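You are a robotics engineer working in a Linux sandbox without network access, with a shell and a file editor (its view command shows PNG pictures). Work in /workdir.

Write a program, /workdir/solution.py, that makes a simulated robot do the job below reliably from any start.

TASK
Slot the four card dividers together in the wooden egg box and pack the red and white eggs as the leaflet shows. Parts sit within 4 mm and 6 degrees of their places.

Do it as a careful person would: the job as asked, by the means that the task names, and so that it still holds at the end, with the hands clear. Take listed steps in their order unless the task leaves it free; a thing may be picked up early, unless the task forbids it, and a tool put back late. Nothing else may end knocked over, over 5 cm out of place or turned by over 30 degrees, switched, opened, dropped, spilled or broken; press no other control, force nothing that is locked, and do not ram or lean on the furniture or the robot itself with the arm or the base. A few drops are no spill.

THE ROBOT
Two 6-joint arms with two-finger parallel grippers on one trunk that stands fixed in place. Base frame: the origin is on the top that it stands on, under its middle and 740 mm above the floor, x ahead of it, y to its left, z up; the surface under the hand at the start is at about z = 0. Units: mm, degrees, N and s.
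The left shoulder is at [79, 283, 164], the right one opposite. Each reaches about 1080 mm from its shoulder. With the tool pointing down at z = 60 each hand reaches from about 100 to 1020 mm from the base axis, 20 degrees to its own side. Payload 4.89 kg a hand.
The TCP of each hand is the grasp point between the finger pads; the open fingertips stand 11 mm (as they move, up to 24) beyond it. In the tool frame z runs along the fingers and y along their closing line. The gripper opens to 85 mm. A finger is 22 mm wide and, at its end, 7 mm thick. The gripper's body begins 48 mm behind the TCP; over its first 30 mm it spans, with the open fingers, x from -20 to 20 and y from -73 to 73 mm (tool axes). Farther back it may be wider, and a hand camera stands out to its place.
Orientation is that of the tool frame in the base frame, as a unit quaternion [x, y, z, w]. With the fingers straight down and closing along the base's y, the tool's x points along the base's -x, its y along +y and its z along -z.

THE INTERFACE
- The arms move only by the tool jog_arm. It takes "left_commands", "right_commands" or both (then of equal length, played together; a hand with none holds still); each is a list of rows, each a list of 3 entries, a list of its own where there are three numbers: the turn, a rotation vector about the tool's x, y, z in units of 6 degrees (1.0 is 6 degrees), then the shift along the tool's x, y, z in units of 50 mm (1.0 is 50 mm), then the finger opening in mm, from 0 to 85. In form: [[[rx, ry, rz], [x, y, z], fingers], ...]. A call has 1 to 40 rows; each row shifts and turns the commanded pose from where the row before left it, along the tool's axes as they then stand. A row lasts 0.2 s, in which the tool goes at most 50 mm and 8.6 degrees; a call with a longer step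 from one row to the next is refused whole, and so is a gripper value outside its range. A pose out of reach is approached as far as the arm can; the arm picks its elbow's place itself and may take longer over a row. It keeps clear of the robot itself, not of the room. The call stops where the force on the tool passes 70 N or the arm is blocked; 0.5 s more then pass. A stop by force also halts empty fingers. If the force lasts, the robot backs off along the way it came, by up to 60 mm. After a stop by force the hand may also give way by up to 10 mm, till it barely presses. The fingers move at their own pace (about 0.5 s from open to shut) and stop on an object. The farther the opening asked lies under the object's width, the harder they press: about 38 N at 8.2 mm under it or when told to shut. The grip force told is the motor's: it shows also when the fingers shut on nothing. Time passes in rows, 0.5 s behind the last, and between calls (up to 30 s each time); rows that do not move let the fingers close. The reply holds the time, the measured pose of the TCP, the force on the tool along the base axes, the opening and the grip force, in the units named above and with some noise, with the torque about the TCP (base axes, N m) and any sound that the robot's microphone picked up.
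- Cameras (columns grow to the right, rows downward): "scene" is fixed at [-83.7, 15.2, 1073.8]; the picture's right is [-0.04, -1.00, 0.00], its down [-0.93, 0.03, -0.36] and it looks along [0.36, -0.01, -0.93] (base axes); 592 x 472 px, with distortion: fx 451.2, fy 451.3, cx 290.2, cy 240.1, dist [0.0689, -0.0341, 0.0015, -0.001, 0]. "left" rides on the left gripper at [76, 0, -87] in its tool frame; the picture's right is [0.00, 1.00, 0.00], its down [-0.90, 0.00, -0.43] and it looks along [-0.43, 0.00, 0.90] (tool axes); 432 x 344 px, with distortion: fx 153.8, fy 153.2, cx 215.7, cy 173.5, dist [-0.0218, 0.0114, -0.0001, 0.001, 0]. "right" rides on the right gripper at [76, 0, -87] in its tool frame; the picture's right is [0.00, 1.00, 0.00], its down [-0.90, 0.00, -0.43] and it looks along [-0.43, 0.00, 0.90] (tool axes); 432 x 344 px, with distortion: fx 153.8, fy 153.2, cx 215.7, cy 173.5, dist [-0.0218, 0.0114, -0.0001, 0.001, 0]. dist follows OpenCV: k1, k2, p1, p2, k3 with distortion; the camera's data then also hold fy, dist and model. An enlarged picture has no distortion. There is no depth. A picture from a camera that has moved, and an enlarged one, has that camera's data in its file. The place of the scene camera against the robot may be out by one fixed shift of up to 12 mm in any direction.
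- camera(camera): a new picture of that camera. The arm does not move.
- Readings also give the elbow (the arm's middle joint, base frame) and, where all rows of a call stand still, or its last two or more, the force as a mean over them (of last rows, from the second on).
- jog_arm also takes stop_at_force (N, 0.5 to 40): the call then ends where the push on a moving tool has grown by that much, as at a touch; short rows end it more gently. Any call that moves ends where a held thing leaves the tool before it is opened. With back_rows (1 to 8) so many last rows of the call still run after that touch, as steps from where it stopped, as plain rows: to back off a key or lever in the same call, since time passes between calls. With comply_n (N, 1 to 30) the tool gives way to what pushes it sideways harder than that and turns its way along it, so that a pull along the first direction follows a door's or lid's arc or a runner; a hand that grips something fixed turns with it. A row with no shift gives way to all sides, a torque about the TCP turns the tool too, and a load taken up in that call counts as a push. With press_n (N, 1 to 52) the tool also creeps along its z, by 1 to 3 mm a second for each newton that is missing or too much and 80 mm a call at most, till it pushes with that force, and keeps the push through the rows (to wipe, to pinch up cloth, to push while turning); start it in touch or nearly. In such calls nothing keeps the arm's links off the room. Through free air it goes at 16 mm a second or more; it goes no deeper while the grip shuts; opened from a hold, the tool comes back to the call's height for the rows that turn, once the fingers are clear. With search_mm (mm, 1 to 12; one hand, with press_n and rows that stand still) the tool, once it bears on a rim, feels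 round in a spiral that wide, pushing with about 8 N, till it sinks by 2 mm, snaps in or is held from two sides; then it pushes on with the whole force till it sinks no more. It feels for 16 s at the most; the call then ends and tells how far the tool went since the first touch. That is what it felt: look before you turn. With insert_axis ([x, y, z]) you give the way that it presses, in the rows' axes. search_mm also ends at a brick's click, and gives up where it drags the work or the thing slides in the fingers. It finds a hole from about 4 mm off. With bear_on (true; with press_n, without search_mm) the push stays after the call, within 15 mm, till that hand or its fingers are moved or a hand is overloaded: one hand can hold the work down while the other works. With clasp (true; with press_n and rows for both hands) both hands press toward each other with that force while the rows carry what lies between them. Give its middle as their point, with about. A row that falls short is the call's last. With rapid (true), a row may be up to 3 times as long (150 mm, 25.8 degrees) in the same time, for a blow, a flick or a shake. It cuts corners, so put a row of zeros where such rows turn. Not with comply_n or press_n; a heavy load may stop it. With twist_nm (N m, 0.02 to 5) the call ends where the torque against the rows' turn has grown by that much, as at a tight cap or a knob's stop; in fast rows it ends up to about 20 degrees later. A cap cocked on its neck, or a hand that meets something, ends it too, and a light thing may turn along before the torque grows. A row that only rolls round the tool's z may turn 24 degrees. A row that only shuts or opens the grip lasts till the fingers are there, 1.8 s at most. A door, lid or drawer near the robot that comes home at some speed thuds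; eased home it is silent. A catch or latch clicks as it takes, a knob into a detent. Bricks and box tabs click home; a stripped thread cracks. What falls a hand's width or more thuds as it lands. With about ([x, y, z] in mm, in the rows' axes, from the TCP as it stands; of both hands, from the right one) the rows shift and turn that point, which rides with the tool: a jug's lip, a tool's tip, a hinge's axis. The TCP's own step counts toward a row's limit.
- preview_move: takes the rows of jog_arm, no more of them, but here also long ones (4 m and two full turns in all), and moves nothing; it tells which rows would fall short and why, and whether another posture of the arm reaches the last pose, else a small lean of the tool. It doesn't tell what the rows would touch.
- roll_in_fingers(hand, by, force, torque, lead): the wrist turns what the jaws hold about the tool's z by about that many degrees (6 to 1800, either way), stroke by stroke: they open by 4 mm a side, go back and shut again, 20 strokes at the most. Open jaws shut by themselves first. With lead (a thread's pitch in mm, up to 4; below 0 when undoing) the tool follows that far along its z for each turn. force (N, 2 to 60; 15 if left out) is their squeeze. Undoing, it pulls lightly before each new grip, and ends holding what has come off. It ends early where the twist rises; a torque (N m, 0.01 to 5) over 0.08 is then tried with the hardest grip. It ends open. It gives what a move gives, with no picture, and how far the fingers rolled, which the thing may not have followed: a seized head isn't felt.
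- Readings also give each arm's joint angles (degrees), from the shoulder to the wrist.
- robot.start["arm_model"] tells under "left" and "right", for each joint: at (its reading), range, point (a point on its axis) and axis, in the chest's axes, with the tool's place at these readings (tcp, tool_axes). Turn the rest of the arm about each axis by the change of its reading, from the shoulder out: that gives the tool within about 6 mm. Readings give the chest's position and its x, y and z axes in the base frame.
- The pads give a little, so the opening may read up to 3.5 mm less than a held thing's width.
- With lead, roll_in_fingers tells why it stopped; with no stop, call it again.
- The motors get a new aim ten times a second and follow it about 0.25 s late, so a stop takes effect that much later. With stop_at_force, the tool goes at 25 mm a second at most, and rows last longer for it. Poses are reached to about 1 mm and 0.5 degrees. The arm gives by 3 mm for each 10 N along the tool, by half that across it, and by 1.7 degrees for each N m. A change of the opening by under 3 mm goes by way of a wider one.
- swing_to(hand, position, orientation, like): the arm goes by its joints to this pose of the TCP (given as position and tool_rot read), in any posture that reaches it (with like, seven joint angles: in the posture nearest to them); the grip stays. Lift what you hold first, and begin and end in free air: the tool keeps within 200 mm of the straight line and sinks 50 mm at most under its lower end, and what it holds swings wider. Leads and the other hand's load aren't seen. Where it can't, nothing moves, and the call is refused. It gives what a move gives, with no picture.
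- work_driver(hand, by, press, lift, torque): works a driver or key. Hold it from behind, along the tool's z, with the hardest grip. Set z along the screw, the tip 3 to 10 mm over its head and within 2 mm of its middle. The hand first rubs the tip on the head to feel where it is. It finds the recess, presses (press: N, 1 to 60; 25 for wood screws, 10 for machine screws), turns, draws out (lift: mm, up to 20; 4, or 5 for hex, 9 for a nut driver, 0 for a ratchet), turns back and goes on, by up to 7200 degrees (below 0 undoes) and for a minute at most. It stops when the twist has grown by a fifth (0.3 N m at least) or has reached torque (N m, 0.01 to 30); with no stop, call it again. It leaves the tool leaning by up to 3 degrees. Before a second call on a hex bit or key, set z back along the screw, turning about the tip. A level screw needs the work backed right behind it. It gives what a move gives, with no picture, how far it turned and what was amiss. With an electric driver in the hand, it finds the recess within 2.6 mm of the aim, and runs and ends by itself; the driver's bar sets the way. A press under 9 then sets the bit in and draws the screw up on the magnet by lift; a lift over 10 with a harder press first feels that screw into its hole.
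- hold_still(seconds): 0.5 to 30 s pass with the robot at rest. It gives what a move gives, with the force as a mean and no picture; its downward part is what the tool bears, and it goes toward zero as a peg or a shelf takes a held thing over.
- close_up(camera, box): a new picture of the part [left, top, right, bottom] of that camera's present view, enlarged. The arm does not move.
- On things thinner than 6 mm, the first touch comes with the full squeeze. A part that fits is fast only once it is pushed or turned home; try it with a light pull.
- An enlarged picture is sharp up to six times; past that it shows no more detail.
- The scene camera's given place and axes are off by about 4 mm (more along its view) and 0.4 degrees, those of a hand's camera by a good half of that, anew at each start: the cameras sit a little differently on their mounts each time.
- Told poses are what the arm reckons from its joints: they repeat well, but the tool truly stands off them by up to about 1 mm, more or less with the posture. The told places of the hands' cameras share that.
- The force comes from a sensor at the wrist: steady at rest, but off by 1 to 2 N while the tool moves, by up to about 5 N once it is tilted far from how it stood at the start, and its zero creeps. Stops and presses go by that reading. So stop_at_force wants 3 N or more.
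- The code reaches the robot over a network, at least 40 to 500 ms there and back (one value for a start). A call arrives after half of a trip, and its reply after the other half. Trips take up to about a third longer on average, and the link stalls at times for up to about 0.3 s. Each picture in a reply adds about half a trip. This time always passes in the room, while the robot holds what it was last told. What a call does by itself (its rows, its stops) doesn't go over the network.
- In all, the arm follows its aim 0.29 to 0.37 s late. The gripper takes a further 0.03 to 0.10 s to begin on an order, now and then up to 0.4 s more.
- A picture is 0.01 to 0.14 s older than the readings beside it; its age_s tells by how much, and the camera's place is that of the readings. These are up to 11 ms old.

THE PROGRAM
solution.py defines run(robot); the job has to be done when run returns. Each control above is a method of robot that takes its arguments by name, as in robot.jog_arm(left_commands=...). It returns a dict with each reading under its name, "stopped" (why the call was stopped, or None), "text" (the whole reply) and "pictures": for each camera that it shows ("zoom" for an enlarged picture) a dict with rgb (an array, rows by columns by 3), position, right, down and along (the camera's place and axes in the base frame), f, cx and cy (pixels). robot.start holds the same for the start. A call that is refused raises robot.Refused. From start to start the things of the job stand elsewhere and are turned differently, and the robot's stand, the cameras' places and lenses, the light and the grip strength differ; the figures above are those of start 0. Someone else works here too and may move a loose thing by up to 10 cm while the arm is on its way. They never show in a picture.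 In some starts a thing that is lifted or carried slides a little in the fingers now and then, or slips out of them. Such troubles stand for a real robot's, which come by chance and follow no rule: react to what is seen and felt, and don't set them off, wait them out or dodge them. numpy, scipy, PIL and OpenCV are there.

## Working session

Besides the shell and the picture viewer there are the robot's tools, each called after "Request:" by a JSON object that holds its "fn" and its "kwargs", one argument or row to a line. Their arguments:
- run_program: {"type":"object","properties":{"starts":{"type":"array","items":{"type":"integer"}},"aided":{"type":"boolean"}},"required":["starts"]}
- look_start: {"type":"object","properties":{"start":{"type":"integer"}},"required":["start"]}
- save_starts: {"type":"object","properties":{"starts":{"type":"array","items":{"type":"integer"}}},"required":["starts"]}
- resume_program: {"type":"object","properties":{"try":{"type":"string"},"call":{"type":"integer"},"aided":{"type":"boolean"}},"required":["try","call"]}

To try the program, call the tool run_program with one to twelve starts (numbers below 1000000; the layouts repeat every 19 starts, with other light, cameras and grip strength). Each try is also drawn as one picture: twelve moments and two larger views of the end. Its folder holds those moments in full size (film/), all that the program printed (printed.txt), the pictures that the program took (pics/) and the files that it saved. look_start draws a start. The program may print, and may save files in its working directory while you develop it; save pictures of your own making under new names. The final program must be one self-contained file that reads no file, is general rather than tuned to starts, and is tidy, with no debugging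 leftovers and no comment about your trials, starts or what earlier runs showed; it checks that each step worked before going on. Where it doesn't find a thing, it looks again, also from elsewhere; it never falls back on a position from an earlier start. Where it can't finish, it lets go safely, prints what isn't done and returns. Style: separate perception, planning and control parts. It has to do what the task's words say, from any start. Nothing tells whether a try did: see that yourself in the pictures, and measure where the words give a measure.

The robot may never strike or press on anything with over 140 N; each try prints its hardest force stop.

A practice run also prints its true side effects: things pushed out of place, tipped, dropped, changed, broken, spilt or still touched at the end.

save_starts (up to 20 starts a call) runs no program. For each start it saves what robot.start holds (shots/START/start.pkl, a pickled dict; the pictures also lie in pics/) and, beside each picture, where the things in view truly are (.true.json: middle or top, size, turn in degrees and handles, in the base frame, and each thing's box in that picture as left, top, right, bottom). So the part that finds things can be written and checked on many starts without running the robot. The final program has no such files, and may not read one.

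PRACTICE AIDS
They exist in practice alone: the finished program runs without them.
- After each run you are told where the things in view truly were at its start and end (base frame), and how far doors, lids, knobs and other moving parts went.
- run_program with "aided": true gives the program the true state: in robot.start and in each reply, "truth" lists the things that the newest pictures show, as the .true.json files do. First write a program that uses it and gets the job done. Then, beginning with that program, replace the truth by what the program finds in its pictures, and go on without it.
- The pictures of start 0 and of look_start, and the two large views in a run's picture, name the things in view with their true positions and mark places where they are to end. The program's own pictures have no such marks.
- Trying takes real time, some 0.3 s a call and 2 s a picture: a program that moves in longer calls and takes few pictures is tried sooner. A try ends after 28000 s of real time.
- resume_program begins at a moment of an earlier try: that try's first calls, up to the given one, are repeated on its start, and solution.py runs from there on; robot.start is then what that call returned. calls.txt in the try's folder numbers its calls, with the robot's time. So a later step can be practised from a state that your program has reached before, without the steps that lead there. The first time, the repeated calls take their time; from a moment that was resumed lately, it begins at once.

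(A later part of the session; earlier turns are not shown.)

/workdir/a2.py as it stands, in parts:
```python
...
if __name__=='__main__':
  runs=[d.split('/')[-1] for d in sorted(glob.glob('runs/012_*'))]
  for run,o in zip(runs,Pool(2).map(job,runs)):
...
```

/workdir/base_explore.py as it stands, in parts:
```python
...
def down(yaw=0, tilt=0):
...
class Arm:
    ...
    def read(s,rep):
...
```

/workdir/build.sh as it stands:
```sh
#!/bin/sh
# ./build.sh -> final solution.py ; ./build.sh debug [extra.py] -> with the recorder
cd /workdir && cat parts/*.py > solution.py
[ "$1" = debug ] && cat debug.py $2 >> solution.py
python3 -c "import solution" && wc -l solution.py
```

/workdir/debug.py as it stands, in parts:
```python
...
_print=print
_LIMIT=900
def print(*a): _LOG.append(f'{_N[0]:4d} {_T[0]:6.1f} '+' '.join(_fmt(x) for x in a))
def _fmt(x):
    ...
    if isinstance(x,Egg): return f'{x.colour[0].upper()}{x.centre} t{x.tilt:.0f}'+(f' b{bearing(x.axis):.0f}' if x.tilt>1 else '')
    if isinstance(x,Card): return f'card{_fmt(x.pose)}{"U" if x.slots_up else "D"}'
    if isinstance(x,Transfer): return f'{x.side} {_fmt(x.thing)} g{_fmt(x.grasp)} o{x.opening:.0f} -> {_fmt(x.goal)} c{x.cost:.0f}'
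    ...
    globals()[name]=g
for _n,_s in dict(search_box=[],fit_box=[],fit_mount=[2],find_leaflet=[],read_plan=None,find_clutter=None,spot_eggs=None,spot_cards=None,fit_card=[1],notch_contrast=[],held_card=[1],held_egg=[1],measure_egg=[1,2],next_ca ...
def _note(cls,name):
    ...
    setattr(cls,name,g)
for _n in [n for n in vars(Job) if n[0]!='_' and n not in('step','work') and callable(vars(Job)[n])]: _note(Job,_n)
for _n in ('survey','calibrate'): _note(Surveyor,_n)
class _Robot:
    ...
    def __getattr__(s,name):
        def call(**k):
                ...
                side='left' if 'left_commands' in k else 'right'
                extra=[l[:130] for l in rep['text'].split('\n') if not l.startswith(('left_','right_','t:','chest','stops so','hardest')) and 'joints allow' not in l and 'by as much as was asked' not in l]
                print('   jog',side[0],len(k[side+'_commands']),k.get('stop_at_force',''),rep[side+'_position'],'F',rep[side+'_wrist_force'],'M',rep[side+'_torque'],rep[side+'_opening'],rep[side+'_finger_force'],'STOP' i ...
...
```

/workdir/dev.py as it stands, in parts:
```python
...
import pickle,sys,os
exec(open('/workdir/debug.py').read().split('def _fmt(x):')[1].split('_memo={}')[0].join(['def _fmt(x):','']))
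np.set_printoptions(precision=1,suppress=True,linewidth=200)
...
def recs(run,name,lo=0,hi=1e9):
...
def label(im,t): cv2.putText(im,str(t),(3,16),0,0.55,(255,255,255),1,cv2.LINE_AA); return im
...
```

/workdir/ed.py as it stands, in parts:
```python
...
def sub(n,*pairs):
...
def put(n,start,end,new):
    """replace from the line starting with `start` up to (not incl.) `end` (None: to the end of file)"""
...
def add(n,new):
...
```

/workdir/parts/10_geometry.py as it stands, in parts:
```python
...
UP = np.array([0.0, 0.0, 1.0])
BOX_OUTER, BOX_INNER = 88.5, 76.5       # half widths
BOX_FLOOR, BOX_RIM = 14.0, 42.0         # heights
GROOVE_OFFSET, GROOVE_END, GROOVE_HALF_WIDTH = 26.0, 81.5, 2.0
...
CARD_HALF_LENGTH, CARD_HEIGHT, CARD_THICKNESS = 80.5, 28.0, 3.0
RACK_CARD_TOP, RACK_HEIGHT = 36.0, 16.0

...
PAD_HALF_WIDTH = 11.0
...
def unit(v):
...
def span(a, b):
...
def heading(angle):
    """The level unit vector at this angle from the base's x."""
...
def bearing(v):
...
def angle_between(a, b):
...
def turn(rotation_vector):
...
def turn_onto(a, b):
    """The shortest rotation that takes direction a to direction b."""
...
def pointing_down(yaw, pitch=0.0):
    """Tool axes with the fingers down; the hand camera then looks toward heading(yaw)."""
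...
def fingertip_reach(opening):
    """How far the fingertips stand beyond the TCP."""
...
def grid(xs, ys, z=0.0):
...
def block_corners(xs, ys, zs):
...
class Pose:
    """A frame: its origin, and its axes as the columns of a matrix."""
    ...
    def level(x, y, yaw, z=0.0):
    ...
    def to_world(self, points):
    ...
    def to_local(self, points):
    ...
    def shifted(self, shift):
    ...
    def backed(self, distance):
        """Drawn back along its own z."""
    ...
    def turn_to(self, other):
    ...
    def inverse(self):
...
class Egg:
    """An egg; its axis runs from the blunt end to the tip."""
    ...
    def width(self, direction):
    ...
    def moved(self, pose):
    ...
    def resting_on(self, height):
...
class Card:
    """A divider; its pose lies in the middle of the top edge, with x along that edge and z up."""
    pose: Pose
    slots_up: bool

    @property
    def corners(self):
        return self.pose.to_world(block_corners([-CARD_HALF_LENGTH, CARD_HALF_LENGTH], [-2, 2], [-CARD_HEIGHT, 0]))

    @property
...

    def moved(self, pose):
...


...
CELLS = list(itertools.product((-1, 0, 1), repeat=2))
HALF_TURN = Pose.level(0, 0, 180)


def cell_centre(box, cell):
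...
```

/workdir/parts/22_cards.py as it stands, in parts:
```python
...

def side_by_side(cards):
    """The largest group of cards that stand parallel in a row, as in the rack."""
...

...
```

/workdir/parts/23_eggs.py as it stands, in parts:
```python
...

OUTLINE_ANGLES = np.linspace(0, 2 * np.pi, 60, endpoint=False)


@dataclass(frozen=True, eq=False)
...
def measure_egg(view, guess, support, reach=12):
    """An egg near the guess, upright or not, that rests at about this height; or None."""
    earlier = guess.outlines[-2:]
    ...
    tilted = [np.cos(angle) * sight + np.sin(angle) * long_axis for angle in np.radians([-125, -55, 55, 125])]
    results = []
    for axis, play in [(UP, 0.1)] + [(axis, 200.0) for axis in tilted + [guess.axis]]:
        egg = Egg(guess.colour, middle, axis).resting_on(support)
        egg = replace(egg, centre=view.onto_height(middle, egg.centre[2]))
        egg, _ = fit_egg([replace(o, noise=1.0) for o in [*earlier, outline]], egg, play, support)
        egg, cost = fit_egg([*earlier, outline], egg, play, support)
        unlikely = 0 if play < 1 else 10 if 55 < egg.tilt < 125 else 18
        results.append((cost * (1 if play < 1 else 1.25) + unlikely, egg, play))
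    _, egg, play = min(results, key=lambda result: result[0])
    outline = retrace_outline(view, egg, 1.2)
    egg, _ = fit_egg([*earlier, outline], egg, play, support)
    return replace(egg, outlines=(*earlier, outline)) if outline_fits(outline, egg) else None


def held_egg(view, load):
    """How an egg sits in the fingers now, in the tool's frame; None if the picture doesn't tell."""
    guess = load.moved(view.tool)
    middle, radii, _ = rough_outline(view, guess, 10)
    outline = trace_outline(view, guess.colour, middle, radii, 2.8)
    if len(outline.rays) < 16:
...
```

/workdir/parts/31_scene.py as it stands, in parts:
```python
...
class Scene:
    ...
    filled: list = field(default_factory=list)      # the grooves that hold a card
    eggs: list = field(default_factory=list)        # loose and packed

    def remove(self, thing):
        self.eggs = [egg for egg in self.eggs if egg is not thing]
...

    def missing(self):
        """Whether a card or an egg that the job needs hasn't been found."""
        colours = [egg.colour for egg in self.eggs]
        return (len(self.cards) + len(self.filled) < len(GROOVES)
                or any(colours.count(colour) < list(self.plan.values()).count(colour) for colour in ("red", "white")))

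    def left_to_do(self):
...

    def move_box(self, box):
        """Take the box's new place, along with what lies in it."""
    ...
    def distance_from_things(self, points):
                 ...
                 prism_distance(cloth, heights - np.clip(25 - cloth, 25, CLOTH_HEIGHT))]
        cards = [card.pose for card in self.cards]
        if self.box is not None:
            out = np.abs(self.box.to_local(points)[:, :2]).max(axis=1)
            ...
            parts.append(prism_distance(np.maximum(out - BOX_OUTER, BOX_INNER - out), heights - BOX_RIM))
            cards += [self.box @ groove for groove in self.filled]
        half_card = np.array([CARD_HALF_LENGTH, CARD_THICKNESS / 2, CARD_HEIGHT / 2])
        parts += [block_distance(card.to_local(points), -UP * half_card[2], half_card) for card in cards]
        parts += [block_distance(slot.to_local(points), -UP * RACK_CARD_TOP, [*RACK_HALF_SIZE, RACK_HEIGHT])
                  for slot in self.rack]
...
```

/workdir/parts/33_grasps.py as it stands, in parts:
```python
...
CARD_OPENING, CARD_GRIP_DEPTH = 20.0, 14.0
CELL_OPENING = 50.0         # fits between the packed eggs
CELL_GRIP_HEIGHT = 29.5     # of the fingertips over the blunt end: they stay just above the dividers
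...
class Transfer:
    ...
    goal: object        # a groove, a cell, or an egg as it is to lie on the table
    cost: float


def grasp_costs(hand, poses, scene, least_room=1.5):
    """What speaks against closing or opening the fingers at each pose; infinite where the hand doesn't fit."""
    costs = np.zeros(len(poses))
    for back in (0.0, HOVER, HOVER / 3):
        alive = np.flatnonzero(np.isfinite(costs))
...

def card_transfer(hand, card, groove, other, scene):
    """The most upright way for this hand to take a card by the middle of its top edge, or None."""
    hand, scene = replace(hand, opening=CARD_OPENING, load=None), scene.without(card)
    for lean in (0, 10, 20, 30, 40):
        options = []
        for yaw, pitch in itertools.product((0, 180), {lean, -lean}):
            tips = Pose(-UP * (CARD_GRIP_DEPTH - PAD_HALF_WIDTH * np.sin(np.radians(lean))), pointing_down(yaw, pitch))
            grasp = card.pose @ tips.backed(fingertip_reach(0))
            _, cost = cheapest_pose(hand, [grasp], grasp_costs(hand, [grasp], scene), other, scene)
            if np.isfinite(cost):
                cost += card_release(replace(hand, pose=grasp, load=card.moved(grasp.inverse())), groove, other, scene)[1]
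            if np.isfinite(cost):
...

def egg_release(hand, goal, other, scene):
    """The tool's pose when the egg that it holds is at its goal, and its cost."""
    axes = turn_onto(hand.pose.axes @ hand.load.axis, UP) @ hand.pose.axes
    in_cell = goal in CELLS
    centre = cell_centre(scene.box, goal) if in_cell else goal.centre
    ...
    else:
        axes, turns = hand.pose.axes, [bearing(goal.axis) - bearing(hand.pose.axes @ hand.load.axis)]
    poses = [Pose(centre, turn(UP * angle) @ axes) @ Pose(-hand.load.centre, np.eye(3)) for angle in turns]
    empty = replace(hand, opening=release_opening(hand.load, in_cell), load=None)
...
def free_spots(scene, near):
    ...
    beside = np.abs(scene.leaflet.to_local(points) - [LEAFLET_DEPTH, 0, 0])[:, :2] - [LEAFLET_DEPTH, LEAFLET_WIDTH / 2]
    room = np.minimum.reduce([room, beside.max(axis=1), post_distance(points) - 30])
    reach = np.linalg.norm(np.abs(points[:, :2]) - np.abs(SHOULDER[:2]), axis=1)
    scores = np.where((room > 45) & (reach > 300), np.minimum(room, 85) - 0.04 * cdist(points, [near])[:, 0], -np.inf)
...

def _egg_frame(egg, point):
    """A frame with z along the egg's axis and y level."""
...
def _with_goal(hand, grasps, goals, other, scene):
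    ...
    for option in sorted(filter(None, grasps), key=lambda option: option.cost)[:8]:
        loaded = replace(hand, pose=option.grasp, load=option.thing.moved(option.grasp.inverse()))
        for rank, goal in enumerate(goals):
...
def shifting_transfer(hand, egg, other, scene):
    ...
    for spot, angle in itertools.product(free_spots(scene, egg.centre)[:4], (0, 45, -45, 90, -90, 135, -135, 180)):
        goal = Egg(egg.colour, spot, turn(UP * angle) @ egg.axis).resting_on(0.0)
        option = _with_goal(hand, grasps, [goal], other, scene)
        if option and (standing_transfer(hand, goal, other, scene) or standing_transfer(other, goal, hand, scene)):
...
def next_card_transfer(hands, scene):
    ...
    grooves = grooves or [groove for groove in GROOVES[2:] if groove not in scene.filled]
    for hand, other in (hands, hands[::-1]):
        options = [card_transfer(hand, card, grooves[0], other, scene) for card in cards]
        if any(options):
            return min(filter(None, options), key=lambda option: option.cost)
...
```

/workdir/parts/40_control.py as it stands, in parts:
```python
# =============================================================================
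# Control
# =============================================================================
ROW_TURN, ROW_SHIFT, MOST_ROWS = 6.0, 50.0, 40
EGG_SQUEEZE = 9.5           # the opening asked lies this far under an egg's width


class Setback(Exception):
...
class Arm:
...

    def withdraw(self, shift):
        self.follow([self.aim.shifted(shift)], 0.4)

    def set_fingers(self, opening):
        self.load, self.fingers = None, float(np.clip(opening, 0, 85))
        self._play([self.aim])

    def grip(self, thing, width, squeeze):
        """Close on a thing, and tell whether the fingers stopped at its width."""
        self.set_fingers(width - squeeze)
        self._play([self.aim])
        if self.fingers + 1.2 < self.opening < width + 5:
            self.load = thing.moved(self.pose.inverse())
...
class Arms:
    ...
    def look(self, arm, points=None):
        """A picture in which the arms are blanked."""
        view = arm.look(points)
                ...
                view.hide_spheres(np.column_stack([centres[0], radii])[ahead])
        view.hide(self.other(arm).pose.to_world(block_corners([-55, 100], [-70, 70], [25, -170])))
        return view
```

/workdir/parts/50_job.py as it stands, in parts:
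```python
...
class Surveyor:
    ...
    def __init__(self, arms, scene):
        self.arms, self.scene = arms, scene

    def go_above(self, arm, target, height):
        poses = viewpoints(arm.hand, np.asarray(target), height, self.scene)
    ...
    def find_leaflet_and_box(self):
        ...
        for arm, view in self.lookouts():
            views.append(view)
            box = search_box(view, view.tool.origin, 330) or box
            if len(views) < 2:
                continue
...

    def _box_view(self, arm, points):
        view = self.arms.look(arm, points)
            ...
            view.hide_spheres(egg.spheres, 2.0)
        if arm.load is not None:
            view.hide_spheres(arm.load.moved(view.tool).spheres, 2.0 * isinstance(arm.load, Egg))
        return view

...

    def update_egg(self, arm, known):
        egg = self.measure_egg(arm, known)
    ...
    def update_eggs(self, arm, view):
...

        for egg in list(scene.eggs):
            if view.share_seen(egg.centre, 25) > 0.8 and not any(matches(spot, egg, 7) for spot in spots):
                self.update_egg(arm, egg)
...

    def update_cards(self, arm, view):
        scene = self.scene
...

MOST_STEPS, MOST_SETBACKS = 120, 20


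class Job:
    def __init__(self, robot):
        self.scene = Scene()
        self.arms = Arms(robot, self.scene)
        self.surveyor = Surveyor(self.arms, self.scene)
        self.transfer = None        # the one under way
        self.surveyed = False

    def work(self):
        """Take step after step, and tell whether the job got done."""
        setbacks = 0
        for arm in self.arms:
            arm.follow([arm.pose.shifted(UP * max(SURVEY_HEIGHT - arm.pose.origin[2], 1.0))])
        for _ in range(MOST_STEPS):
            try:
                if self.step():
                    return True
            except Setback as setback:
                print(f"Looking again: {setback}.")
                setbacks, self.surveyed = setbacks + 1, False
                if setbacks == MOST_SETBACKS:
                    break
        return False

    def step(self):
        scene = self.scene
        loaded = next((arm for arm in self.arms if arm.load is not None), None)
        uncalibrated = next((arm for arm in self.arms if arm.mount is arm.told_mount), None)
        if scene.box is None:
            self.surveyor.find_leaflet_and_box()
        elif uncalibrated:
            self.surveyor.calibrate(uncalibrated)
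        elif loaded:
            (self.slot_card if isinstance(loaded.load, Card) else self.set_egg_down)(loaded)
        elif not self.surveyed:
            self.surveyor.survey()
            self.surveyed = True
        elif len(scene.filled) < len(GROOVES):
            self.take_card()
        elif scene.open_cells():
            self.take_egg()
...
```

View /workdir/tmp/a.png

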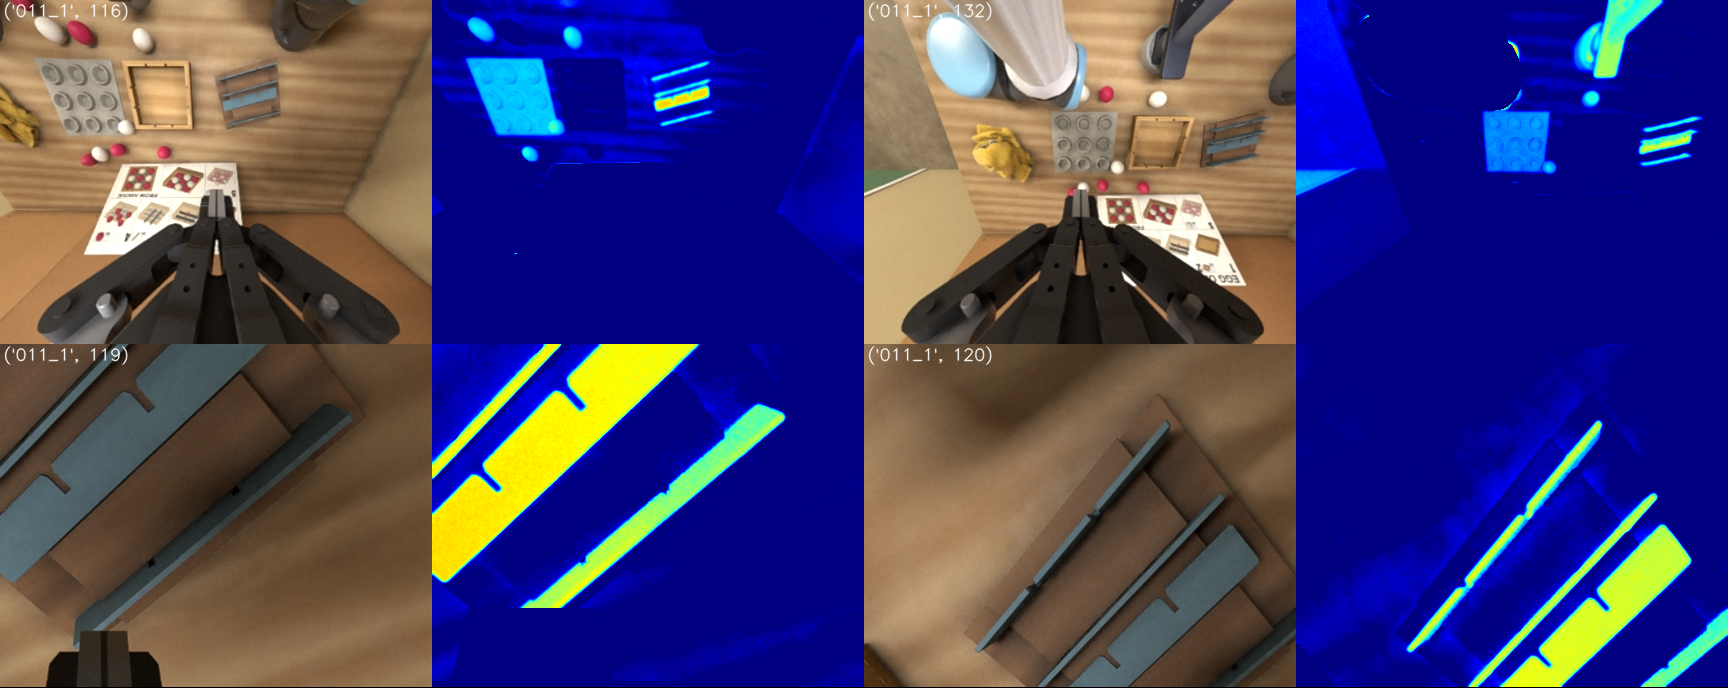

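```bash
cd /workdir && cat > e.py <<'E'
from ed import *
# geometry
sub(10,('''    """A divider; its pose lies in the middle of the top edge, with x along that edge and z up."""
    pose: Pose
    slots_up: bool
''','''    """A divider; its pose lies in the middle of the edge that belongs on top, with x along that edge."""
    pose: Pose
    slots_up: bool
    fallen: bool = False

    @property
    def centre(self):
        return self.pose.to_world(CARD_MIDDLE.origin)

    @property
    def face(self):
        """The normal of its upper face."""
        return self.pose.axes[:, 1] * (1 if self.pose.axes[2, 1] > 0 else -1)
'''),('HALF_TURN = Pose.level(0, 0, 180)\n','HALF_TURN = Pose.level(0, 0, 180)\nCARD_MIDDLE = Pose.level(0, 0, 0, -CARD_HEIGHT / 2)\n'),
('RACK_CARD_TOP, RACK','CARD_HALF_SIZE = np.array([CARD_HALF_LENGTH, CARD_THICKNESS / 2, CARD_HEIGHT / 2])\nRACK_CARD_TOP, RACK'))
# cards
sub(22,('def side_by_side','''def stands_upright(view, card):
    """Whether the card's colour ends on the camera's side where that of an upright card would."""
    near = 1.0 if card.to_local(view.camera.origin)[1] > 0 else -1.0
    alongs = np.linspace(-70, 70, 29)
    top, beside = (coolness(view.sample(card.to_world(grid(alongs, [y], z)))) for y, z in ((0, 0), (5 * near, -CARD_HEIGHT)))
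    return (top - beside > 0.2).mean() > 0.4


def side_by_side'''))
add(22,'''def spot_fallen_card(view, around, reach, wood):
    """A level frame along the plainest stripe of a card's colour and length, or None."""
    step = 2.5
    steps = np.arange(-reach, reach, step)
    points = grid(steps, steps, 20.0)
    best_score, best = 0.25, None
    for yaw in np.arange(0.0, 180.0, 2.0):
        frame = Pose.level(around[0], around[1], yaw)
        blue = np.nan_to_num(np.clip((coolness(view.sample(frame.to_world(points))) - wood - 0.47) / 0.15, -0.3, 1))
        lengthwise = along_mean(blue, 2 * CARD_HALF_LENGTH / step, 0)
        score = 0.8 * lengthwise + 0.2 * along_mean(lengthwise, CARD_HEIGHT / step, 1)
        place = np.unravel_index(score.argmax(), score.shape)
        if score[place] > best_score:
            best_score, best = score[place], Pose.level(*frame.to_world(points[place])[:2], yaw, 20.0)
    return best


def card_outline(view, stripe, wood):
    """The lines of sight that graze the card on this stripe."""
    step = 0.5
    points = stripe.to_world(grid(np.arange(-115, 115, step), np.arange(-36, 36, step)))
    cool = coolness(view.sample(points)) - wood
    own = np.percentile(np.nan_to_num(cool[:, cool.shape[1] // 2]), 80)
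    inside = ndimage.binary_opening(cool > max(0.3, own - 0.3), iterations=1)
    labels, _ = ndimage.label(inside)
    inside &= np.isin(labels, labels[70:-70, cool.shape[1] // 2 - 4:cool.shape[1] // 2 + 5])
    outside = ~ndimage.binary_fill_holes(inside) & np.isfinite(ndimage.maximum_filter(np.nan_to_num(cool, nan=np.inf), 5))
    border = (inside & ndimage.binary_dilation(outside)) | (outside & ndimage.binary_dilation(inside))
    return view.camera.origin, unit(points[border][::5] - view.camera.origin)


def card_misfit(outlines, middle):
    """How far the lines of sight pass from a card with this pose of its middle."""
    misfits = []
    for origin, rays in outlines:
        normals = unit(np.cross((rays @ middle.axes)[:, None], np.eye(3)))
        misfits.append((np.abs(normals @ middle.to_local(origin)) - np.abs(normals) @ CARD_HALF_SIZE).max(axis=1))
    return np.concatenate(misfits)


def fit_fallen_card(outlines, guess, play):
    """The pose of a card's middle that fits the outlines, and the share of them that it explains.

    The play says how far its height and its slant may differ from the guess.
    """
    def pose_of(values):
        return Pose(guess.origin + values[:3], turn(values[3:]) @ guess.axes)

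    def residuals(values, scale):
        misfits = card_misfit(outlines, pose_of(values))
        return np.append(misfits / (1 + (misfits / scale) ** 2) ** 0.4, values[2:5] / play)

    values = np.zeros(6)
    for scale in (6.0, 1.5, 0.6):
        values = least_squares(residuals, values, args=(scale,), max_nfev=20).x
    on_card = np.abs(card_misfit(outlines, pose_of(values))) < 0.9
    return pose_of(values), on_card.sum() / max(len(on_card), 100 * len(outlines))


def measure_fallen_card(views, stripes, wood, slots_up):
    """The card that several pictures show on these stripes, or None."""
    outlines = [card_outline(view, stripe, wood) for view, stripe in zip(views, stripes)]
    place = np.mean([stripe.origin for stripe in stripes], axis=0)
    fits = [fit_fallen_card(outlines, Pose(place, stripes[0].axes @ turn([roll, 0, 0])), 100.0) for roll in (0, 45, 90, 135)]
    middle, share = max(fits, key=lambda fit: fit[1])
    if share < 0.55:
        return None
    gaps = []
    for z in (8.0, -8.0):
        points = middle.to_world(grid([-GROOVE_OFFSET, GROOVE_OFFSET], [0], z) + grid([0, 6, -6], [0])[:, 0])
        samples = np.concatenate([view.sample(points) for view in views])
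        gaps.append(np.nansum(np.abs(samples[:, 1:] - samples[:, :1]).max(axis=2).min(axis=1)))
    if (gaps[0] > gaps[1]) != slots_up:
        middle = middle @ Pose(np.zeros(3), turn([180, 0, 0]))
    return Card(middle @ CARD_MIDDLE.inverse(), slots_up, fallen=True)


def refit_fallen_card(view, card, wood):
    """The pose of a fallen card corrected from one more picture, or None if it has moved."""
    outline = card_outline(view, Pose(card.centre, turn_onto(card.face, UP).T @ turn(UP * card.pose.yaw)), wood)
    middle, share = fit_fallen_card([outline], card.pose @ CARD_MIDDLE, 0.2)
    return middle @ CARD_MIDDLE.inverse() if share > 0.5 and span(middle.origin, card.centre) < 8 else None


''')
# eggs
put(23,'    results = []\n    for axis, play in','def held_egg','''    results = []
    for (axis, play), rest in itertools.product([(UP, 0.1)] + [(axis, 200.0) for axis in tilted + [guess.axis]],
                                                (support, None)):
        egg = Egg(guess.colour, middle, axis).resting_on(support)
        egg = replace(egg, centre=view.onto_height(middle, egg.centre[2]))
        egg, _ = fit_egg([replace(o, noise=1.0) for o in [*earlier, outline]], egg, play, rest)
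        egg, cost = fit_egg([*earlier, outline], egg, play, rest)
        unlikely = 0 if play < 1 else 10 if 55 < egg.tilt < 125 else 18
        if rest is None:
            raised = 0.02 * span(view.camera.origin, middle) < egg.foot - support < HIGHEST_PERCH
            unlikely += 20 + 0.3 * cost if raised else np.inf
        results.append((cost * (1 if play < 1 else 1.25) + unlikely, egg, play, rest))
    _, egg, play, rest = min(results, key=lambda result: result[0])
    outline = retrace_outline(view, egg, 1.2)
    egg, _ = fit_egg([*earlier, outline], egg, play, rest)
    return replace(egg, outlines=(*earlier, outline)) if outline_fits(outline, egg) else None


''')
sub(23,('60, endpoint=False)\n','60, endpoint=False)\nHIGHEST_PERCH = 55.0        # a fallen egg may rest this far up on other things\n'),
('that rests at about this height; or None','that rests at this height or on something higher; or None'))
# scene
sub(31,('''    eggs: list = field(default_factory=list)        # loose and packed
''','''    eggs: list = field(default_factory=list)        # loose and packed
    failed: list = field(default_factory=list)      # tool poses at which taking or setting down didn't work
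'''),('''    def missing(self):
        """Whether a card or an egg that the job needs hasn't been found."""
        colours = [egg.colour for egg in self.eggs]
        return (len(self.cards) + len(self.filled) < len(GROOVES)
                or any(colours.count(colour) < list(self.plan.values()).count(colour) for colour in ("red", "white")))
''','''    def missing_cards(self):
        """For each card that hasn't been found, whether its slots belong on top."""
        found = [card.slots_up for card in self.cards] + [groove in GROOVES[:2] for groove in self.filled]
        return ([True] * (2 - found.count(True)) + [False] * (2 - found.count(False)))[:len(GROOVES) - len(found)]

    def eggs_missing(self):
        colours = [egg.colour for egg in self.eggs]
        return any(colours.count(colour) < list(self.plan.values()).count(colour) for colour in ("red", "white"))

    def all_cards(self):
        return self.cards + [Card(self.box @ groove, groove in GROOVES[:2]) for groove in self.filled]

    def groove_of(self, card):
        """The groove in which this card sits as it should, or None."""
        for groove in GROOVES[:2] if card.slots_up else GROOVES[2:]:
            ends = (self.box @ groove).to_local(card.pose.to_world([[-70, 0, 0], [70, 0, 0]]))
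            if groove not in self.filled and np.abs(np.abs(ends) - [70, 0, 0]).max() < 3:
                return groove
        return None
'''),('''        cards = [card.pose for card in self.cards]
''',''),('''            cards += [self.box @ groove for groove in self.filled]
        half_card = np.array([CARD_HALF_LENGTH, CARD_THICKNESS / 2, CARD_HEIGHT / 2])
        parts += [block_distance(card.to_local(points), -UP * half_card[2], half_card) for card in cards]
''','''        parts += [block_distance(card.pose.to_local(points), CARD_MIDDLE.origin, CARD_HALF_SIZE)
                  for card in self.all_cards()]
'''))
# grasps
sub(33,('''    costs = np.zeros(len(poses))
''','''    costs = np.array([80.0 * sum(span(pose.origin, bad.origin) < 12 and np.linalg.norm(pose.turn_to(bad)) < 25
                                 for bad in scene.failed) for pose in poses])
'''),('''CELL_OPENING =''','''MEETING_GAP = 130.0         # a hand comes straight at the other's card from this far
CELL_OPENING ='''),
('''def card_transfer(''','''def top_grasp(card, yaw, pitch):
    """The tool's pose when it pinches a card with this pose by the middle of its top edge."""
    depth = CARD_GRIP_DEPTH - PAD_HALF_WIDTH * abs(np.sin(np.radians(pitch)))
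    return card @ Pose(-UP * depth, pointing_down(yaw, pitch)).backed(fingertip_reach(0))


def holding(hand, grasp, thing):
    return replace(hand, pose=grasp, load=thing.moved(grasp.inverse()))


def card_transfer('''),
('''            tips = Pose(-UP * (CARD_GRIP_DEPTH - PAD_HALF_WIDTH * np.sin(np.radians(lean))), pointing_down(yaw, pitch))
            grasp = card.pose @ tips.backed(fingertip_reach(0))
''','''            grasp = top_grasp(card.pose, yaw, pitch)
'''),('replace(hand, pose=grasp, load=card.moved(grasp.inverse()))','holding(hand, grasp, card)'),
('replace(hand, pose=option.grasp, load=option.thing.moved(option.grasp.inverse()))','holding(hand, option.grasp, option.thing)'),
('''def egg_release(''','''def meeting_poses(giver, taker, groove, scene):
    """Where the hand that holds a card by its edges offers it, and where the other pinches it; or None."""
    held, taker = giver.load.pose, replace(taker, opening=CARD_OPENING, load=None)
    for pitch, z, x, swing, yaw in itertools.product((0, 20, -20), (150, 210), (300, 370, 230), (0, 25, -25), (0, 180)):
        across = heading(swing + (90 if taker.side == "left" else -90))
        top, face = unit(across + UP), unit(across - UP) * np.sign(held.axes[2, 1])
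        card = Pose(np.array([x, 0.0, z]), np.column_stack([np.cross(face, top), face, top]))
        offer, grasp = card @ held.inverse(), top_grasp(card, yaw, pitch)
        hands = replace(giver, pose=offer), holding(taker, grasp, replace(giver.load, pose=card))
        if all(a.slack([a.pose])[0] > 5 and a.slack([a.pose.backed(MEETING_GAP)], b)[0] > 0
               and a.room([a.pose, a.pose.backed(MEETING_GAP)], scene).min() > TRAVEL_ROOM + 5
               for a, b in (hands, hands[::-1])) and card_release(hands[1], groove, giver, scene)[0] is not None:
            return offer, grasp
    return None


def edge_transfer(hand, card, groove, other, scene):
    """Lift a lying card by its two long edges, near one end, to pass it to the other hand; or None."""
    scene, options = scene.without(card), []
    along = card.pose.axes[:, 0]
    face = Pose(card.centre, np.column_stack([along, np.cross(card.face, along), card.face]))
    for (play, penalty), offset in itertools.product(((12.0, 0.0), (5.0, 25.0)), (62, -62, 50, -50)):
        opened = replace(hand, opening=CARD_HEIGHT + play, load=None)
        poses = [face @ Pose(np.array([offset, 0.0, 0.0]), pointing_down(yaw)).backed(fingertip_reach(CARD_HEIGHT) + 6)
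                 for yaw in (0, 180)]
        pose, cost = cheapest_pose(opened, poses, grasp_costs(opened, poses, scene, 0.8), other, scene)
        if pose is not None and lean_of(pose) < 50:
            cost += penalty - abs(offset)
            options.append(Transfer(hand.side, card, pose.backed(-6), opened.opening, groove, cost))
    return next((option for option in sorted(options, key=lambda option: option.cost)[:4]
                 if meeting_poses(holding(replace(hand, opening=CARD_HEIGHT), option.grasp, card), other, groove, scene)),
                None)


def card_drag(hand, card, other, scene):
    """The fingertips' pose on a fallen card and a shift that gives it more room and lays it flatter; or None."""
    scene, options = scene.without(card), []
    pose = pressing_pose(hand, card.centre + UP * 12 * (1 - card.face[2]), other, scene)
    if pose is None:
        return None
    body = card.pose.to_world(block_corners(np.linspace(-80, 80, 41), [0], [0, -14, -CARD_HEIGHT])) + UP * 3
    fingers = card.pose.to_world(block_corners([-60, 60], [0], [6, -CARD_HEIGHT - 6])) + UP * 14
    for angle, length in itertools.product(range(0, 360, 30), (20, 35, 55)):
        shift = length * heading(card.pose.yaw + angle)
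        sweep = np.linspace(0, 1, 12)[:, None] * shift
        rubbing = np.maximum(1.5 - scene.distance(body + sweep[:, None]), 0).sum(axis=1)
        path = [pose.shifted(step + UP * 5) for step in sweep]
        if replace(hand, opening=0.0).room(path, scene).min() > 1 and hand.slack(path).min() > 0:
            room = np.minimum(scene.distance(fingers + shift), 14).reshape(2, 2).min(axis=1).max()
            options.append((room - 0.3 * rubbing.mean() - 0.03 * length + 0.4 * min(shift @ card.face, 20), shift))
    return (pose, max(options, key=lambda option: option[0])[1]) if options else None


def egg_release('''),
('''        axes, turns = hand.pose.axes, [bearing(goal.axis) - bearing(hand.pose.axes @ hand.load.axis)]
''','''        axes, turns = turn(UP * (bearing(goal.axis) - bearing(axis))) @ hand.pose.axes, [0]
        axes = turn_onto(axes @ hand.load.axis, goal.axis) @ axes
'''),('''    axes = turn_onto(hand.pose.axes @ hand.load.axis, UP) @ hand.pose.axes
''','''    axis = hand.pose.axes @ hand.load.axis
    axes = turn_onto(axis, UP) @ hand.pose.axes
'''),
('''    room = np.minimum.reduce([room, beside.max(axis=1), post_distance(points) - 30])
''','''    failed = [cdist(points[:, :2], [pose.origin[:2]])[:, 0] for pose in scene.failed]
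    room = np.minimum.reduce([room, beside.max(axis=1), post_distance(points) - 30, *failed])
'''),
('''def _egg_frame''','''def table_release(hand, other, scene):
    """The tool's pose when its load, held as it is, rests on a bare spot; or None."""
    for spot in free_spots(scene, hand.pose.origin):
        poses = []
        for angle in range(0, 360, 30):
            pose = Pose(spot, turn(UP * angle) @ hand.pose.axes)
            spheres = hand.load.moved(pose).spheres
            poses.append(pose.shifted(-UP * (spheres[:, 2] - spheres[:, 3]).min()))
        costs = grasp_costs(hand, [pose.shifted(UP * 10) for pose in poses], scene) + 0.1 * hand.travel_cost(poses)
        pose, _ = cheapest_pose(hand, poses, costs, other, scene)
        if pose is not None:
            return pose
    return None


def _egg_frame'''),
('''        goal = Egg(egg.colour, spot, turn(UP * angle) @ egg.axis).resting_on(0.0)
''','''        axis = turn(UP * (bearing(egg.axis) + angle)) @ turn([0, min(egg.tilt, 115), 0]) @ UP
        goal = Egg(egg.colour, spot, axis).resting_on(0.0)
'''),
('''    for hand, other in (hands, hands[::-1]):
        options = [card_transfer(hand, card, grooves[0], other, scene) for card in cards]
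''','''    fallen = [card for card in cards if card.fallen]
    for way, (hand, other) in itertools.product((card_transfer, edge_transfer), (hands, hands[::-1])):
        options = [way(hand, card, grooves[0], other, scene) for card in fallen or cards]
'''),
('''    hand, scene = replace(hand, opening=CARD_OPENING, load=None), scene.without(card)
    for lean in (0, 10, 20, 30, 40):
''','''    hand, scene = replace(hand, opening=CARD_OPENING, load=None), scene.without(card)
    if angle_between(card.pose.axes[:, 2], UP) > 50:
        return None
    for lean in (0, 10, 20, 30, 40):
'''))
# control
sub(40,('''    def withdraw(self''','''    def drag(self, shift, force):
        """Move level while the fingertips press down."""
        count = int(np.linalg.norm(shift) / 4) + 1
        self._play([self.aim] * 6 + [self.aim.shifted(shift * (k + 1) / count) for k in range(count)], press_n=force)
        self.aim = self.pose

    def withdraw(self'''),('''    def set_fingers(self, opening):
        self.load, self.fingers = None, float(np.clip(opening, 0, 85))
        self._play([self.aim])
''','''    def pause(self):
        self._play([self.aim])

    def set_fingers(self, opening):
        self.load, self.fingers = None, float(np.clip(opening, 0, 85))
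        self.pause()
'''),('''        self.set_fingers(width - squeeze)
        self._play([self.aim])
''','''        self.set_fingers(width - squeeze)
        self.pause()
'''),("egg's width\n","egg's width\nEDGE_SQUEEZE = 3.0          # a card held by its edges is only just pinched\n"))
s=open('parts/40_control.py').read().replace('_go(','go(');open('parts/40_control.py','w').write(s)
E
python3 e.py; cat > e.py <<'E'
from ed import *
sub(50,('''        self.arms, self.scene = arms, scene
''','''        self.arms, self.scene = arms, scene
        self.wood = {}      # the table's coolness, by camera
'''),('''            views.append(view)
            box = search_box''','''            views.append(view)
            self.wood.setdefault(arm.side, coolness(view.table_colour()))
            box = search_box'''))
put(50,'    def _box_view','    def update_egg(','''    def refit_box(self, arm):
        """Measure the box from where the hand is, and give the picture; None if it isn't where it was."""
        scene = self.scene
        view = self.arms.look(arm, rim_corners(scene.box, 15))
        for egg in scene.eggs:
            view.hide_spheres(egg.spheres, 2.0)
        box = fit_box(view, scene.box, len(scene.filled) == len(GROOVES))
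        if box is None:
            return None
        scene.move_box(box)
        return view

    def find_box(self, arm):
        """Search for the box round its last place, from ever higher up."""
        for height in (170.0, 260.0, 400.0):
            self.go_above(arm, self.scene.box.origin, height)
            guess = search_box(self.arms.look(arm), self.scene.box.origin, 0.7 * height)
            if guess is not None and span(guess.origin, self.scene.box.origin) > 8:
                self.scene.move_box(guess)
            self.go_above(arm, self.scene.box.origin, 170.0)
            if self.refit_box(arm):
                return
        raise Setback("the box wasn't found")

    def measure_egg(self, arm, guess):
        """The egg near the guess as it lies now, or None."""
        scene = self.scene
        view = self.arms.look(arm, guess.centre + block_corners(*[[-36, 36]] * 3))
        for egg in scene.eggs:
            if span(view.onto_height(egg.centre, guess.centre[2]), guess.centre) > 28:
                view.hide_spheres(egg.spheres)
        if scene.behind_box(guess.centre, view.camera.origin):
            view.hide(rim_corners(scene.box, 1.5))
        support = scene.support(guess.centre)
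        egg = measure_egg(view, guess, support)
        return measure_egg(view, replace(guess, outlines=()), support) if egg is None and guess.outlines else egg

''')
sub(31,('''    def move_box''','''    def behind_box(self, point, eye):
        """Whether the box may hide part of a thing that lies beside it."""
        thing, eye = self.box.to_local([point, eye])
        wall = np.abs(thing[:2]).argmax()
        return thing[2] < BOX_RIM and abs(thing[wall]) > BOX_OUTER > eye[wall] * np.sign(thing[wall])

    def move_box'''))
sub(40,('''        view.hide(self.other(arm)''','''        if arm.load is not None:
            view.hide_spheres(arm.load.moved(view.tool).spheres, 2.0 * isinstance(arm.load, Egg))
        view.hide(self.other(arm)'''),('in which the arms are blanked','in which the arms and what the hand holds are blanked'))
sub(50,('for egg in list(scene.eggs):\n            if view.share','for egg in scene.loose_eggs():\n            if view.share'))
put(50,'    def update_cards','# =============================================================================\n# The job: handling','''    def _without_known_cards(self, view):
        view.hide(leaflet_corners(self.scene.leaflet))
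        for card in self.scene.all_cards():
            view.hide(card.corners + 1.5 * unit(card.corners - card.centre) + 0.0)
        return view

    def find_racked_cards(self, arm, view):
        scene = self.scene
        guesses = spot_cards(self._without_known_cards(view), view.tool.origin, 270)
        guesses = side_by_side([pose for pose in guesses if not scene.in_box(pose.origin)
                                and min(scene.tray.distance(pose.origin), scene.cloth.distance(pose.origin)) > 15])
        if not guesses:
            return
        self.go_above(arm, np.mean([pose.origin for pose in guesses], axis=0), 170.0)
        for guess in guesses[:len(scene.missing_cards())]:
            view = self.arms.look(arm, guess.to_world(block_corners([-100, 100], [-25, 25], [0])))
            pose = fit_card(view, guess)
            if pose is not None and stands_upright(view, pose):
                scene.cards.append(Card(pose, notch_contrast(view, pose) > 0.25))
                if all(span(slot.origin, pose.origin) > 15 for slot in scene.rack):
                    scene.rack.append(pose)

    def _card_stripe(self, arm, around, reach):
        view = self.arms.look(arm, np.append(around[:2], 20) + block_corners([-reach, reach], [-reach, reach], [0]))
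        return view, spot_fallen_card(self._without_known_cards(view), around, reach, self.wood[arm.side])

    def find_fallen_card(self, arm):
        """Look for a card that lies anywhere and anyhow, and measure it from both sides."""
        scene = self.scene
        places = [(slot.origin, 200) for slot in [scene.box] + scene.rack[:1]] + [(arm.pose.origin, 380)]
        stripe = next(filter(None, (self._card_stripe(arm, *place)[1] for place in places)), None)
        if stripe is None:
            return
        sightings = []
        for side in (1, -1):
            self.go_above(arm, stripe.to_world([0, 65 * side, 0]), 170.0)
            sightings.append(self._card_stripe(arm, stripe.origin, 115))
        views, stripes = zip(*sightings)
        card = measure_fallen_card(views, stripes, self.wood[arm.side], scene.missing_cards()[0]) if all(stripes) else None
        if card is not None and scene.groove_of(card):
            scene.filled.append(scene.groove_of(card))
        elif card is not None:
            scene.cards.append(card)

    def refit_card(self, arm, card):
        """The card's pose as the hand sees it before it takes it, or None."""
        view = self.arms.look(arm, card.pose.to_world(block_corners([-97, 97], [-15, 15], [0])))
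        if not card.fallen:
            return fit_card(view, card.pose)
        for other in self.scene.without(card).all_cards():
            view.hide(other.corners)
        return refit_fallen_card(view, card, self.wood[arm.side])

    def look_into_box(self, arm):
        """Measure the box with its dividers, and all the eggs in it, from close by."""
        scene = self.scene
        self.go_above(arm, scene.box.origin, 220.0)
        if not self.refit_box(arm):
            self.find_box(arm)
        for egg in [egg for egg in scene.eggs if scene.in_box(egg.centre)]:
            self.update_egg(arm, egg)
        if scene.eggs_missing():
            self.update_eggs(arm, self.arms.look(arm))

    def survey(self):
        """Look over the table, from more places while something is missing."""
        scene = self.scene
        for count, (arm, view) in enumerate(self.lookouts()):
            box = search_box(view, scene.box.origin, 150)
            if box is not None and span(box.origin, scene.box.origin) > 8:
                scene.move_box(box)
            if count == 0:
                scene.tray, scene.cloth = map(Patch, find_clutter(view, scene.leaflet, scene.box))
            self.update_eggs(arm, view)
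            try:
                if count and scene.missing_cards() and not scene.cards:
                    self.find_racked_cards(arm, view)
                if count and scene.missing_cards():
                    self.find_fallen_card(arm)
                if count % 3 == 0 and scene.eggs_missing() and len(scene.filled) == len(GROOVES):
                    self.look_into_box(arm)
            except Setback:
                continue
            if not scene.missing_cards() and not scene.eggs_missing():
                return


''')
sub(50,('card.corners + 1.5 * unit(card.corners - card.centre) + 0.0','card.corners'))
sub(10,('''    def corners(self):
        return self.pose.to_world(block_corners([-CARD_HALF_LENGTH, CARD_HALF_LENGTH], [-2, 2], [-CARD_HEIGHT, 0]))''','''    def corners(self):
        """With a margin all round."""
        return (self.pose @ CARD_MIDDLE).to_world(block_corners(*np.outer(CARD_HALF_SIZE + 2.5, [-1, 1])))'''))
put(50,'class Job:',None,'''class Job:
    def __init__(self, robot):
        self.scene = Scene()
        self.arms = Arms(robot, self.scene)
        self.surveyor = Surveyor(self.arms, self.scene)
        self.transfer = None        # the one under way
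        self.attempts = 0           # at putting its load where it belongs
        self.surveyed = False

    def work(self):
        """Take step after step, and tell whether the job got done."""
        setbacks = 0
        for arm in self.arms:
            arm.follow([arm.pose.shifted(UP * max(SURVEY_HEIGHT - arm.pose.origin[2], 1.0))])
        for _ in range(MOST_STEPS):
            try:
                if self.step():
                    return True
            except Setback as setback:
                print(f"Looking again: {setback}.")
                setbacks, self.surveyed = setbacks + 1, False
                if setbacks == MOST_SETBACKS:
                    break
        return False

    def step(self):
        scene = self.scene
        loaded = next((arm for arm in self.arms if arm.load is not None), None)
        uncalibrated = next((arm for arm in self.arms if arm.mount is arm.told_mount), None)
        if scene.box is None:
            self.surveyor.find_leaflet_and_box()
        elif uncalibrated:
            self.surveyor.calibrate(uncalibrated)
        elif loaded:
            self.deliver(loaded)
        elif not self.surveyed:
            self.surveyor.survey()
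            self.surveyed = True
        elif len(scene.filled) < len(GROOVES):
            self.take_card()
        elif scene.open_cells():
            self.take_egg()
        else:
            self.surveyor.look_into_box(self.arms[self.transfer.side])
            return not scene.open_cells()
        return False

    def deliver(self, arm):
        self.attempts += 1
        if self.attempts > (2 if isinstance(arm.load, Egg) else 4):
            self.put_aside(arm)
        elif isinstance(arm.load, Egg):
            self.set_egg_down(arm)
        elif self.transfer.by_edges:
            self.pass_card(arm)
        else:
            self.slot_card(arm)

    def _hover(self, transfer):
        arm = self.arms[transfer.side]
        arm.fingers = transfer.opening
        self.arms.travel(arm, transfer.grasp.backed(HOVER), [transfer.grasp, transfer.grasp.shifted(UP * 95)])
        return arm

    def _grasp(self, arm, transfer, width, squeeze):
        """Go in from the hover and close; back out if the thing isn't held then."""
        hover = transfer.grasp.backed(HOVER - 10)
        arm.follow([hover])
        if transfer.by_edges:
            if arm.feel(transfer.grasp.backed(-4.5), 3.5, 12.0):
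                arm.withdraw(-1.0 * arm.pose.axes[:, 2])
            blocked = transfer.grasp.to_local(arm.pose.origin)[2] < -5
        else:
            blocked = arm.feel(transfer.grasp, 6.0, 0.0)
        if blocked or not arm.grip(transfer.thing, width, squeeze):
            self.scene.failed.append(transfer.grasp)
            arm.set_fingers(transfer.opening)
            arm.withdraw(hover.origin - arm.pose.origin)
            raise Setback("the fingers met something" if blocked else "the fingers closed on nothing")
        self.transfer, self.attempts = transfer, 0

    def _pick(self, arm, transfer, width, squeeze):
        self.scene.remove(transfer.thing)
        self._grasp(arm, transfer, width, squeeze)
        arm.withdraw(UP * 15)

    def take_card(self):
        scene = self.scene
        transfer = next_card_transfer((self.arms.left.hand, self.arms.right.hand), scene)
        if transfer is None:
            self.drag_card()
            return
        arm, known = self._hover(transfer), transfer.thing
        pose = self.surveyor.refit_card(arm, known)
        if pose is None:
            scene.cards = [card for card in scene.cards if card.fallen != known.fallen]
            raise Setback("a card isn't where it was")
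        scene.remove(known)
        transfer = replace(transfer, thing=replace(known, pose=pose), grasp=pose @ known.pose.inverse() @ transfer.grasp)
        self._pick(arm, transfer, *((CARD_HEIGHT, EDGE_SQUEEZE) if transfer.by_edges else (CARD_THICKNESS,) * 2))

    def drag_card(self):
        """Slide a fallen card with the fingertips to where they can get round it."""
        for card, arm in itertools.product([card for card in self.scene.cards if card.fallen], self.arms):
            drag = card_drag(arm.hand, card, self.arms.other(arm).hand, self.scene)
            if drag is not None:
                pose, shift = drag
                arm.fingers = 0.0
                self.arms.travel(arm, pose.shifted(UP * 30), [pose, pose.shifted(shift)])
                self.scene.remove(card)
                self.surveyed = False
                if arm.feel(pose.shifted(-UP * 14), 4.0, 22.0):
                    arm.drag(shift, 4.0)
                arm.withdraw(UP * 50)
                return
        self.scene.cards = []
        raise Setback("no card is there that can be taken")

    def pass_card(self, giver):
        """Let the other hand take a card that is held by its edges."""
        taker, groove = self.arms.other(giver), self.transfer.goal
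        poses = meeting_poses(giver.hand, taker.hand, groove, self.scene)
        if poses is None:
            raise Setback("the hands have no room to meet")
        offer, grasp = poses
        self.arms.travel(giver, offer)
        taker.fingers = CARD_OPENING
        if not self.arms.go(taker, grasp.backed(MEETING_GAP)):
            raise Setback("the hands have no way to meet")
        try:
            taker.follow([grasp.backed(HOVER)])
            giver.pause()
            card = giver.load.moved(giver.pose)
            pose = card_line(taker.look(card.corners), card.pose, 7.0) or card.pose
            grasp = pose @ (offer @ giver.load.pose).inverse() @ grasp
            transfer = Transfer(taker.side, replace(card, pose=pose), grasp, CARD_OPENING, groove, 0.0)
            self._grasp(taker, transfer, CARD_THICKNESS, CARD_THICKNESS)
        except Setback:
            taker.follow([grasp.backed(MEETING_GAP)])
            raise
        giver.set_fingers(CARD_HEIGHT + 14)
        giver.follow([offer.backed(MEETING_GAP)])

    def _above_release(self, arm, plan_release, height):
        """Bring the load over its place in the box, measured anew, and give the pose to let go at."""
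        for just_found in (False, True):
            release, _ = plan_release(arm.hand, self.transfer.goal, self.arms.other(arm).hand, self.scene)
            if release is None:
                break
            self.arms.travel(arm, release.shifted(UP * height), [release])
            box = self.scene.box
            if self.surveyor.refit_box(arm) or just_found:
                return self.scene.box @ box.inverse() @ release
            self.surveyor.find_box(arm)
        raise Setback("the place in the box can't be reached")

    def slot_card(self, arm):
        seat = self._above_release(arm, card_release, 50.0) @ arm.load.pose
        for along, across in SLOT_NUDGES:
            end = max(arm.load.pose.to_world(block_corners([-CARD_HALF_LENGTH, CARD_HALF_LENGTH], [0], [0])).tolist())
            arm.load = held_card(arm.look(arm.pose.to_world(end + block_corners([-26, 26], [0], [0]))), arm.load) or arm.load
            release = seat @ Pose.level(along, across, 0) @ arm.load.pose.inverse()
            arm.follow([release.shifted(UP * (CARD_HEIGHT + 18))])
            if not arm.feel(release.shifted(UP * (CARD_HEIGHT - 5)), 5.0, 10.0):
                arm.feel(release.shifted(-UP * 3), 9.0, 9.0)
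            short = arm.pose.origin[2] - release.origin[2]
            print("short", short)
            if short < 13:
                break
            arm.withdraw(UP * (50 - short))
        else:
            raise Setback("the card doesn't enter its grooves")
        arm.set_fingers(16.0)
        arm.withdraw(UP * 40)
        self.check_seat(arm, self.transfer.goal)

    def check_seat(self, arm, groove):
        """See that the card is home, and press it down with the fingertips where it stands proud."""
        scene = self.scene
        for _ in range(4):
            seat = scene.box @ groove
            self.surveyor.go_above(arm, seat.origin + 95 * unit((scene.box.origin - seat.origin) * [1, 1, 0]), 125.0)
            view = self.surveyor.refit_box(arm)
            if view is None:
                self.surveyor.find_box(arm)
                continue
            seat = scene.box @ groove
            rises = card_rise(view, seat)
            if rises is None:
                break
            if rises.max() < 2.2:
                scene.filled.append(groove)
                return
            arm.fingers = 0.0
            pose = pressing_pose(arm.hand, seat.to_world([50 * np.sign(rises[1] - rises[0]), 0, 0]),
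                                 self.arms.other(arm).hand, scene)
            if pose is None:
                break
            self.arms.travel(arm, pose.shifted(UP * 25), [pose])
            arm.feel(pose.shifted(-UP * 3), 10.0, 12.0)
            arm.withdraw(UP * 25)
        raise Setback("the card doesn't sit in its grooves")

    def take_egg(self):
        scene, surveyor = self.scene, self.surveyor
        transfer = next_egg_transfer((self.arms.right.hand, self.arms.left.hand), scene)
        if transfer is None:
            scene.eggs = [egg for egg in scene.eggs if scene.cell_of(egg)]
            raise Setback("no egg is there that can be taken")
        arm = self._hover(transfer)
        egg = surveyor.update_egg(arm, transfer.thing)
        if egg is None:
            surveyor.go_above(arm, transfer.thing.centre, 170.0)
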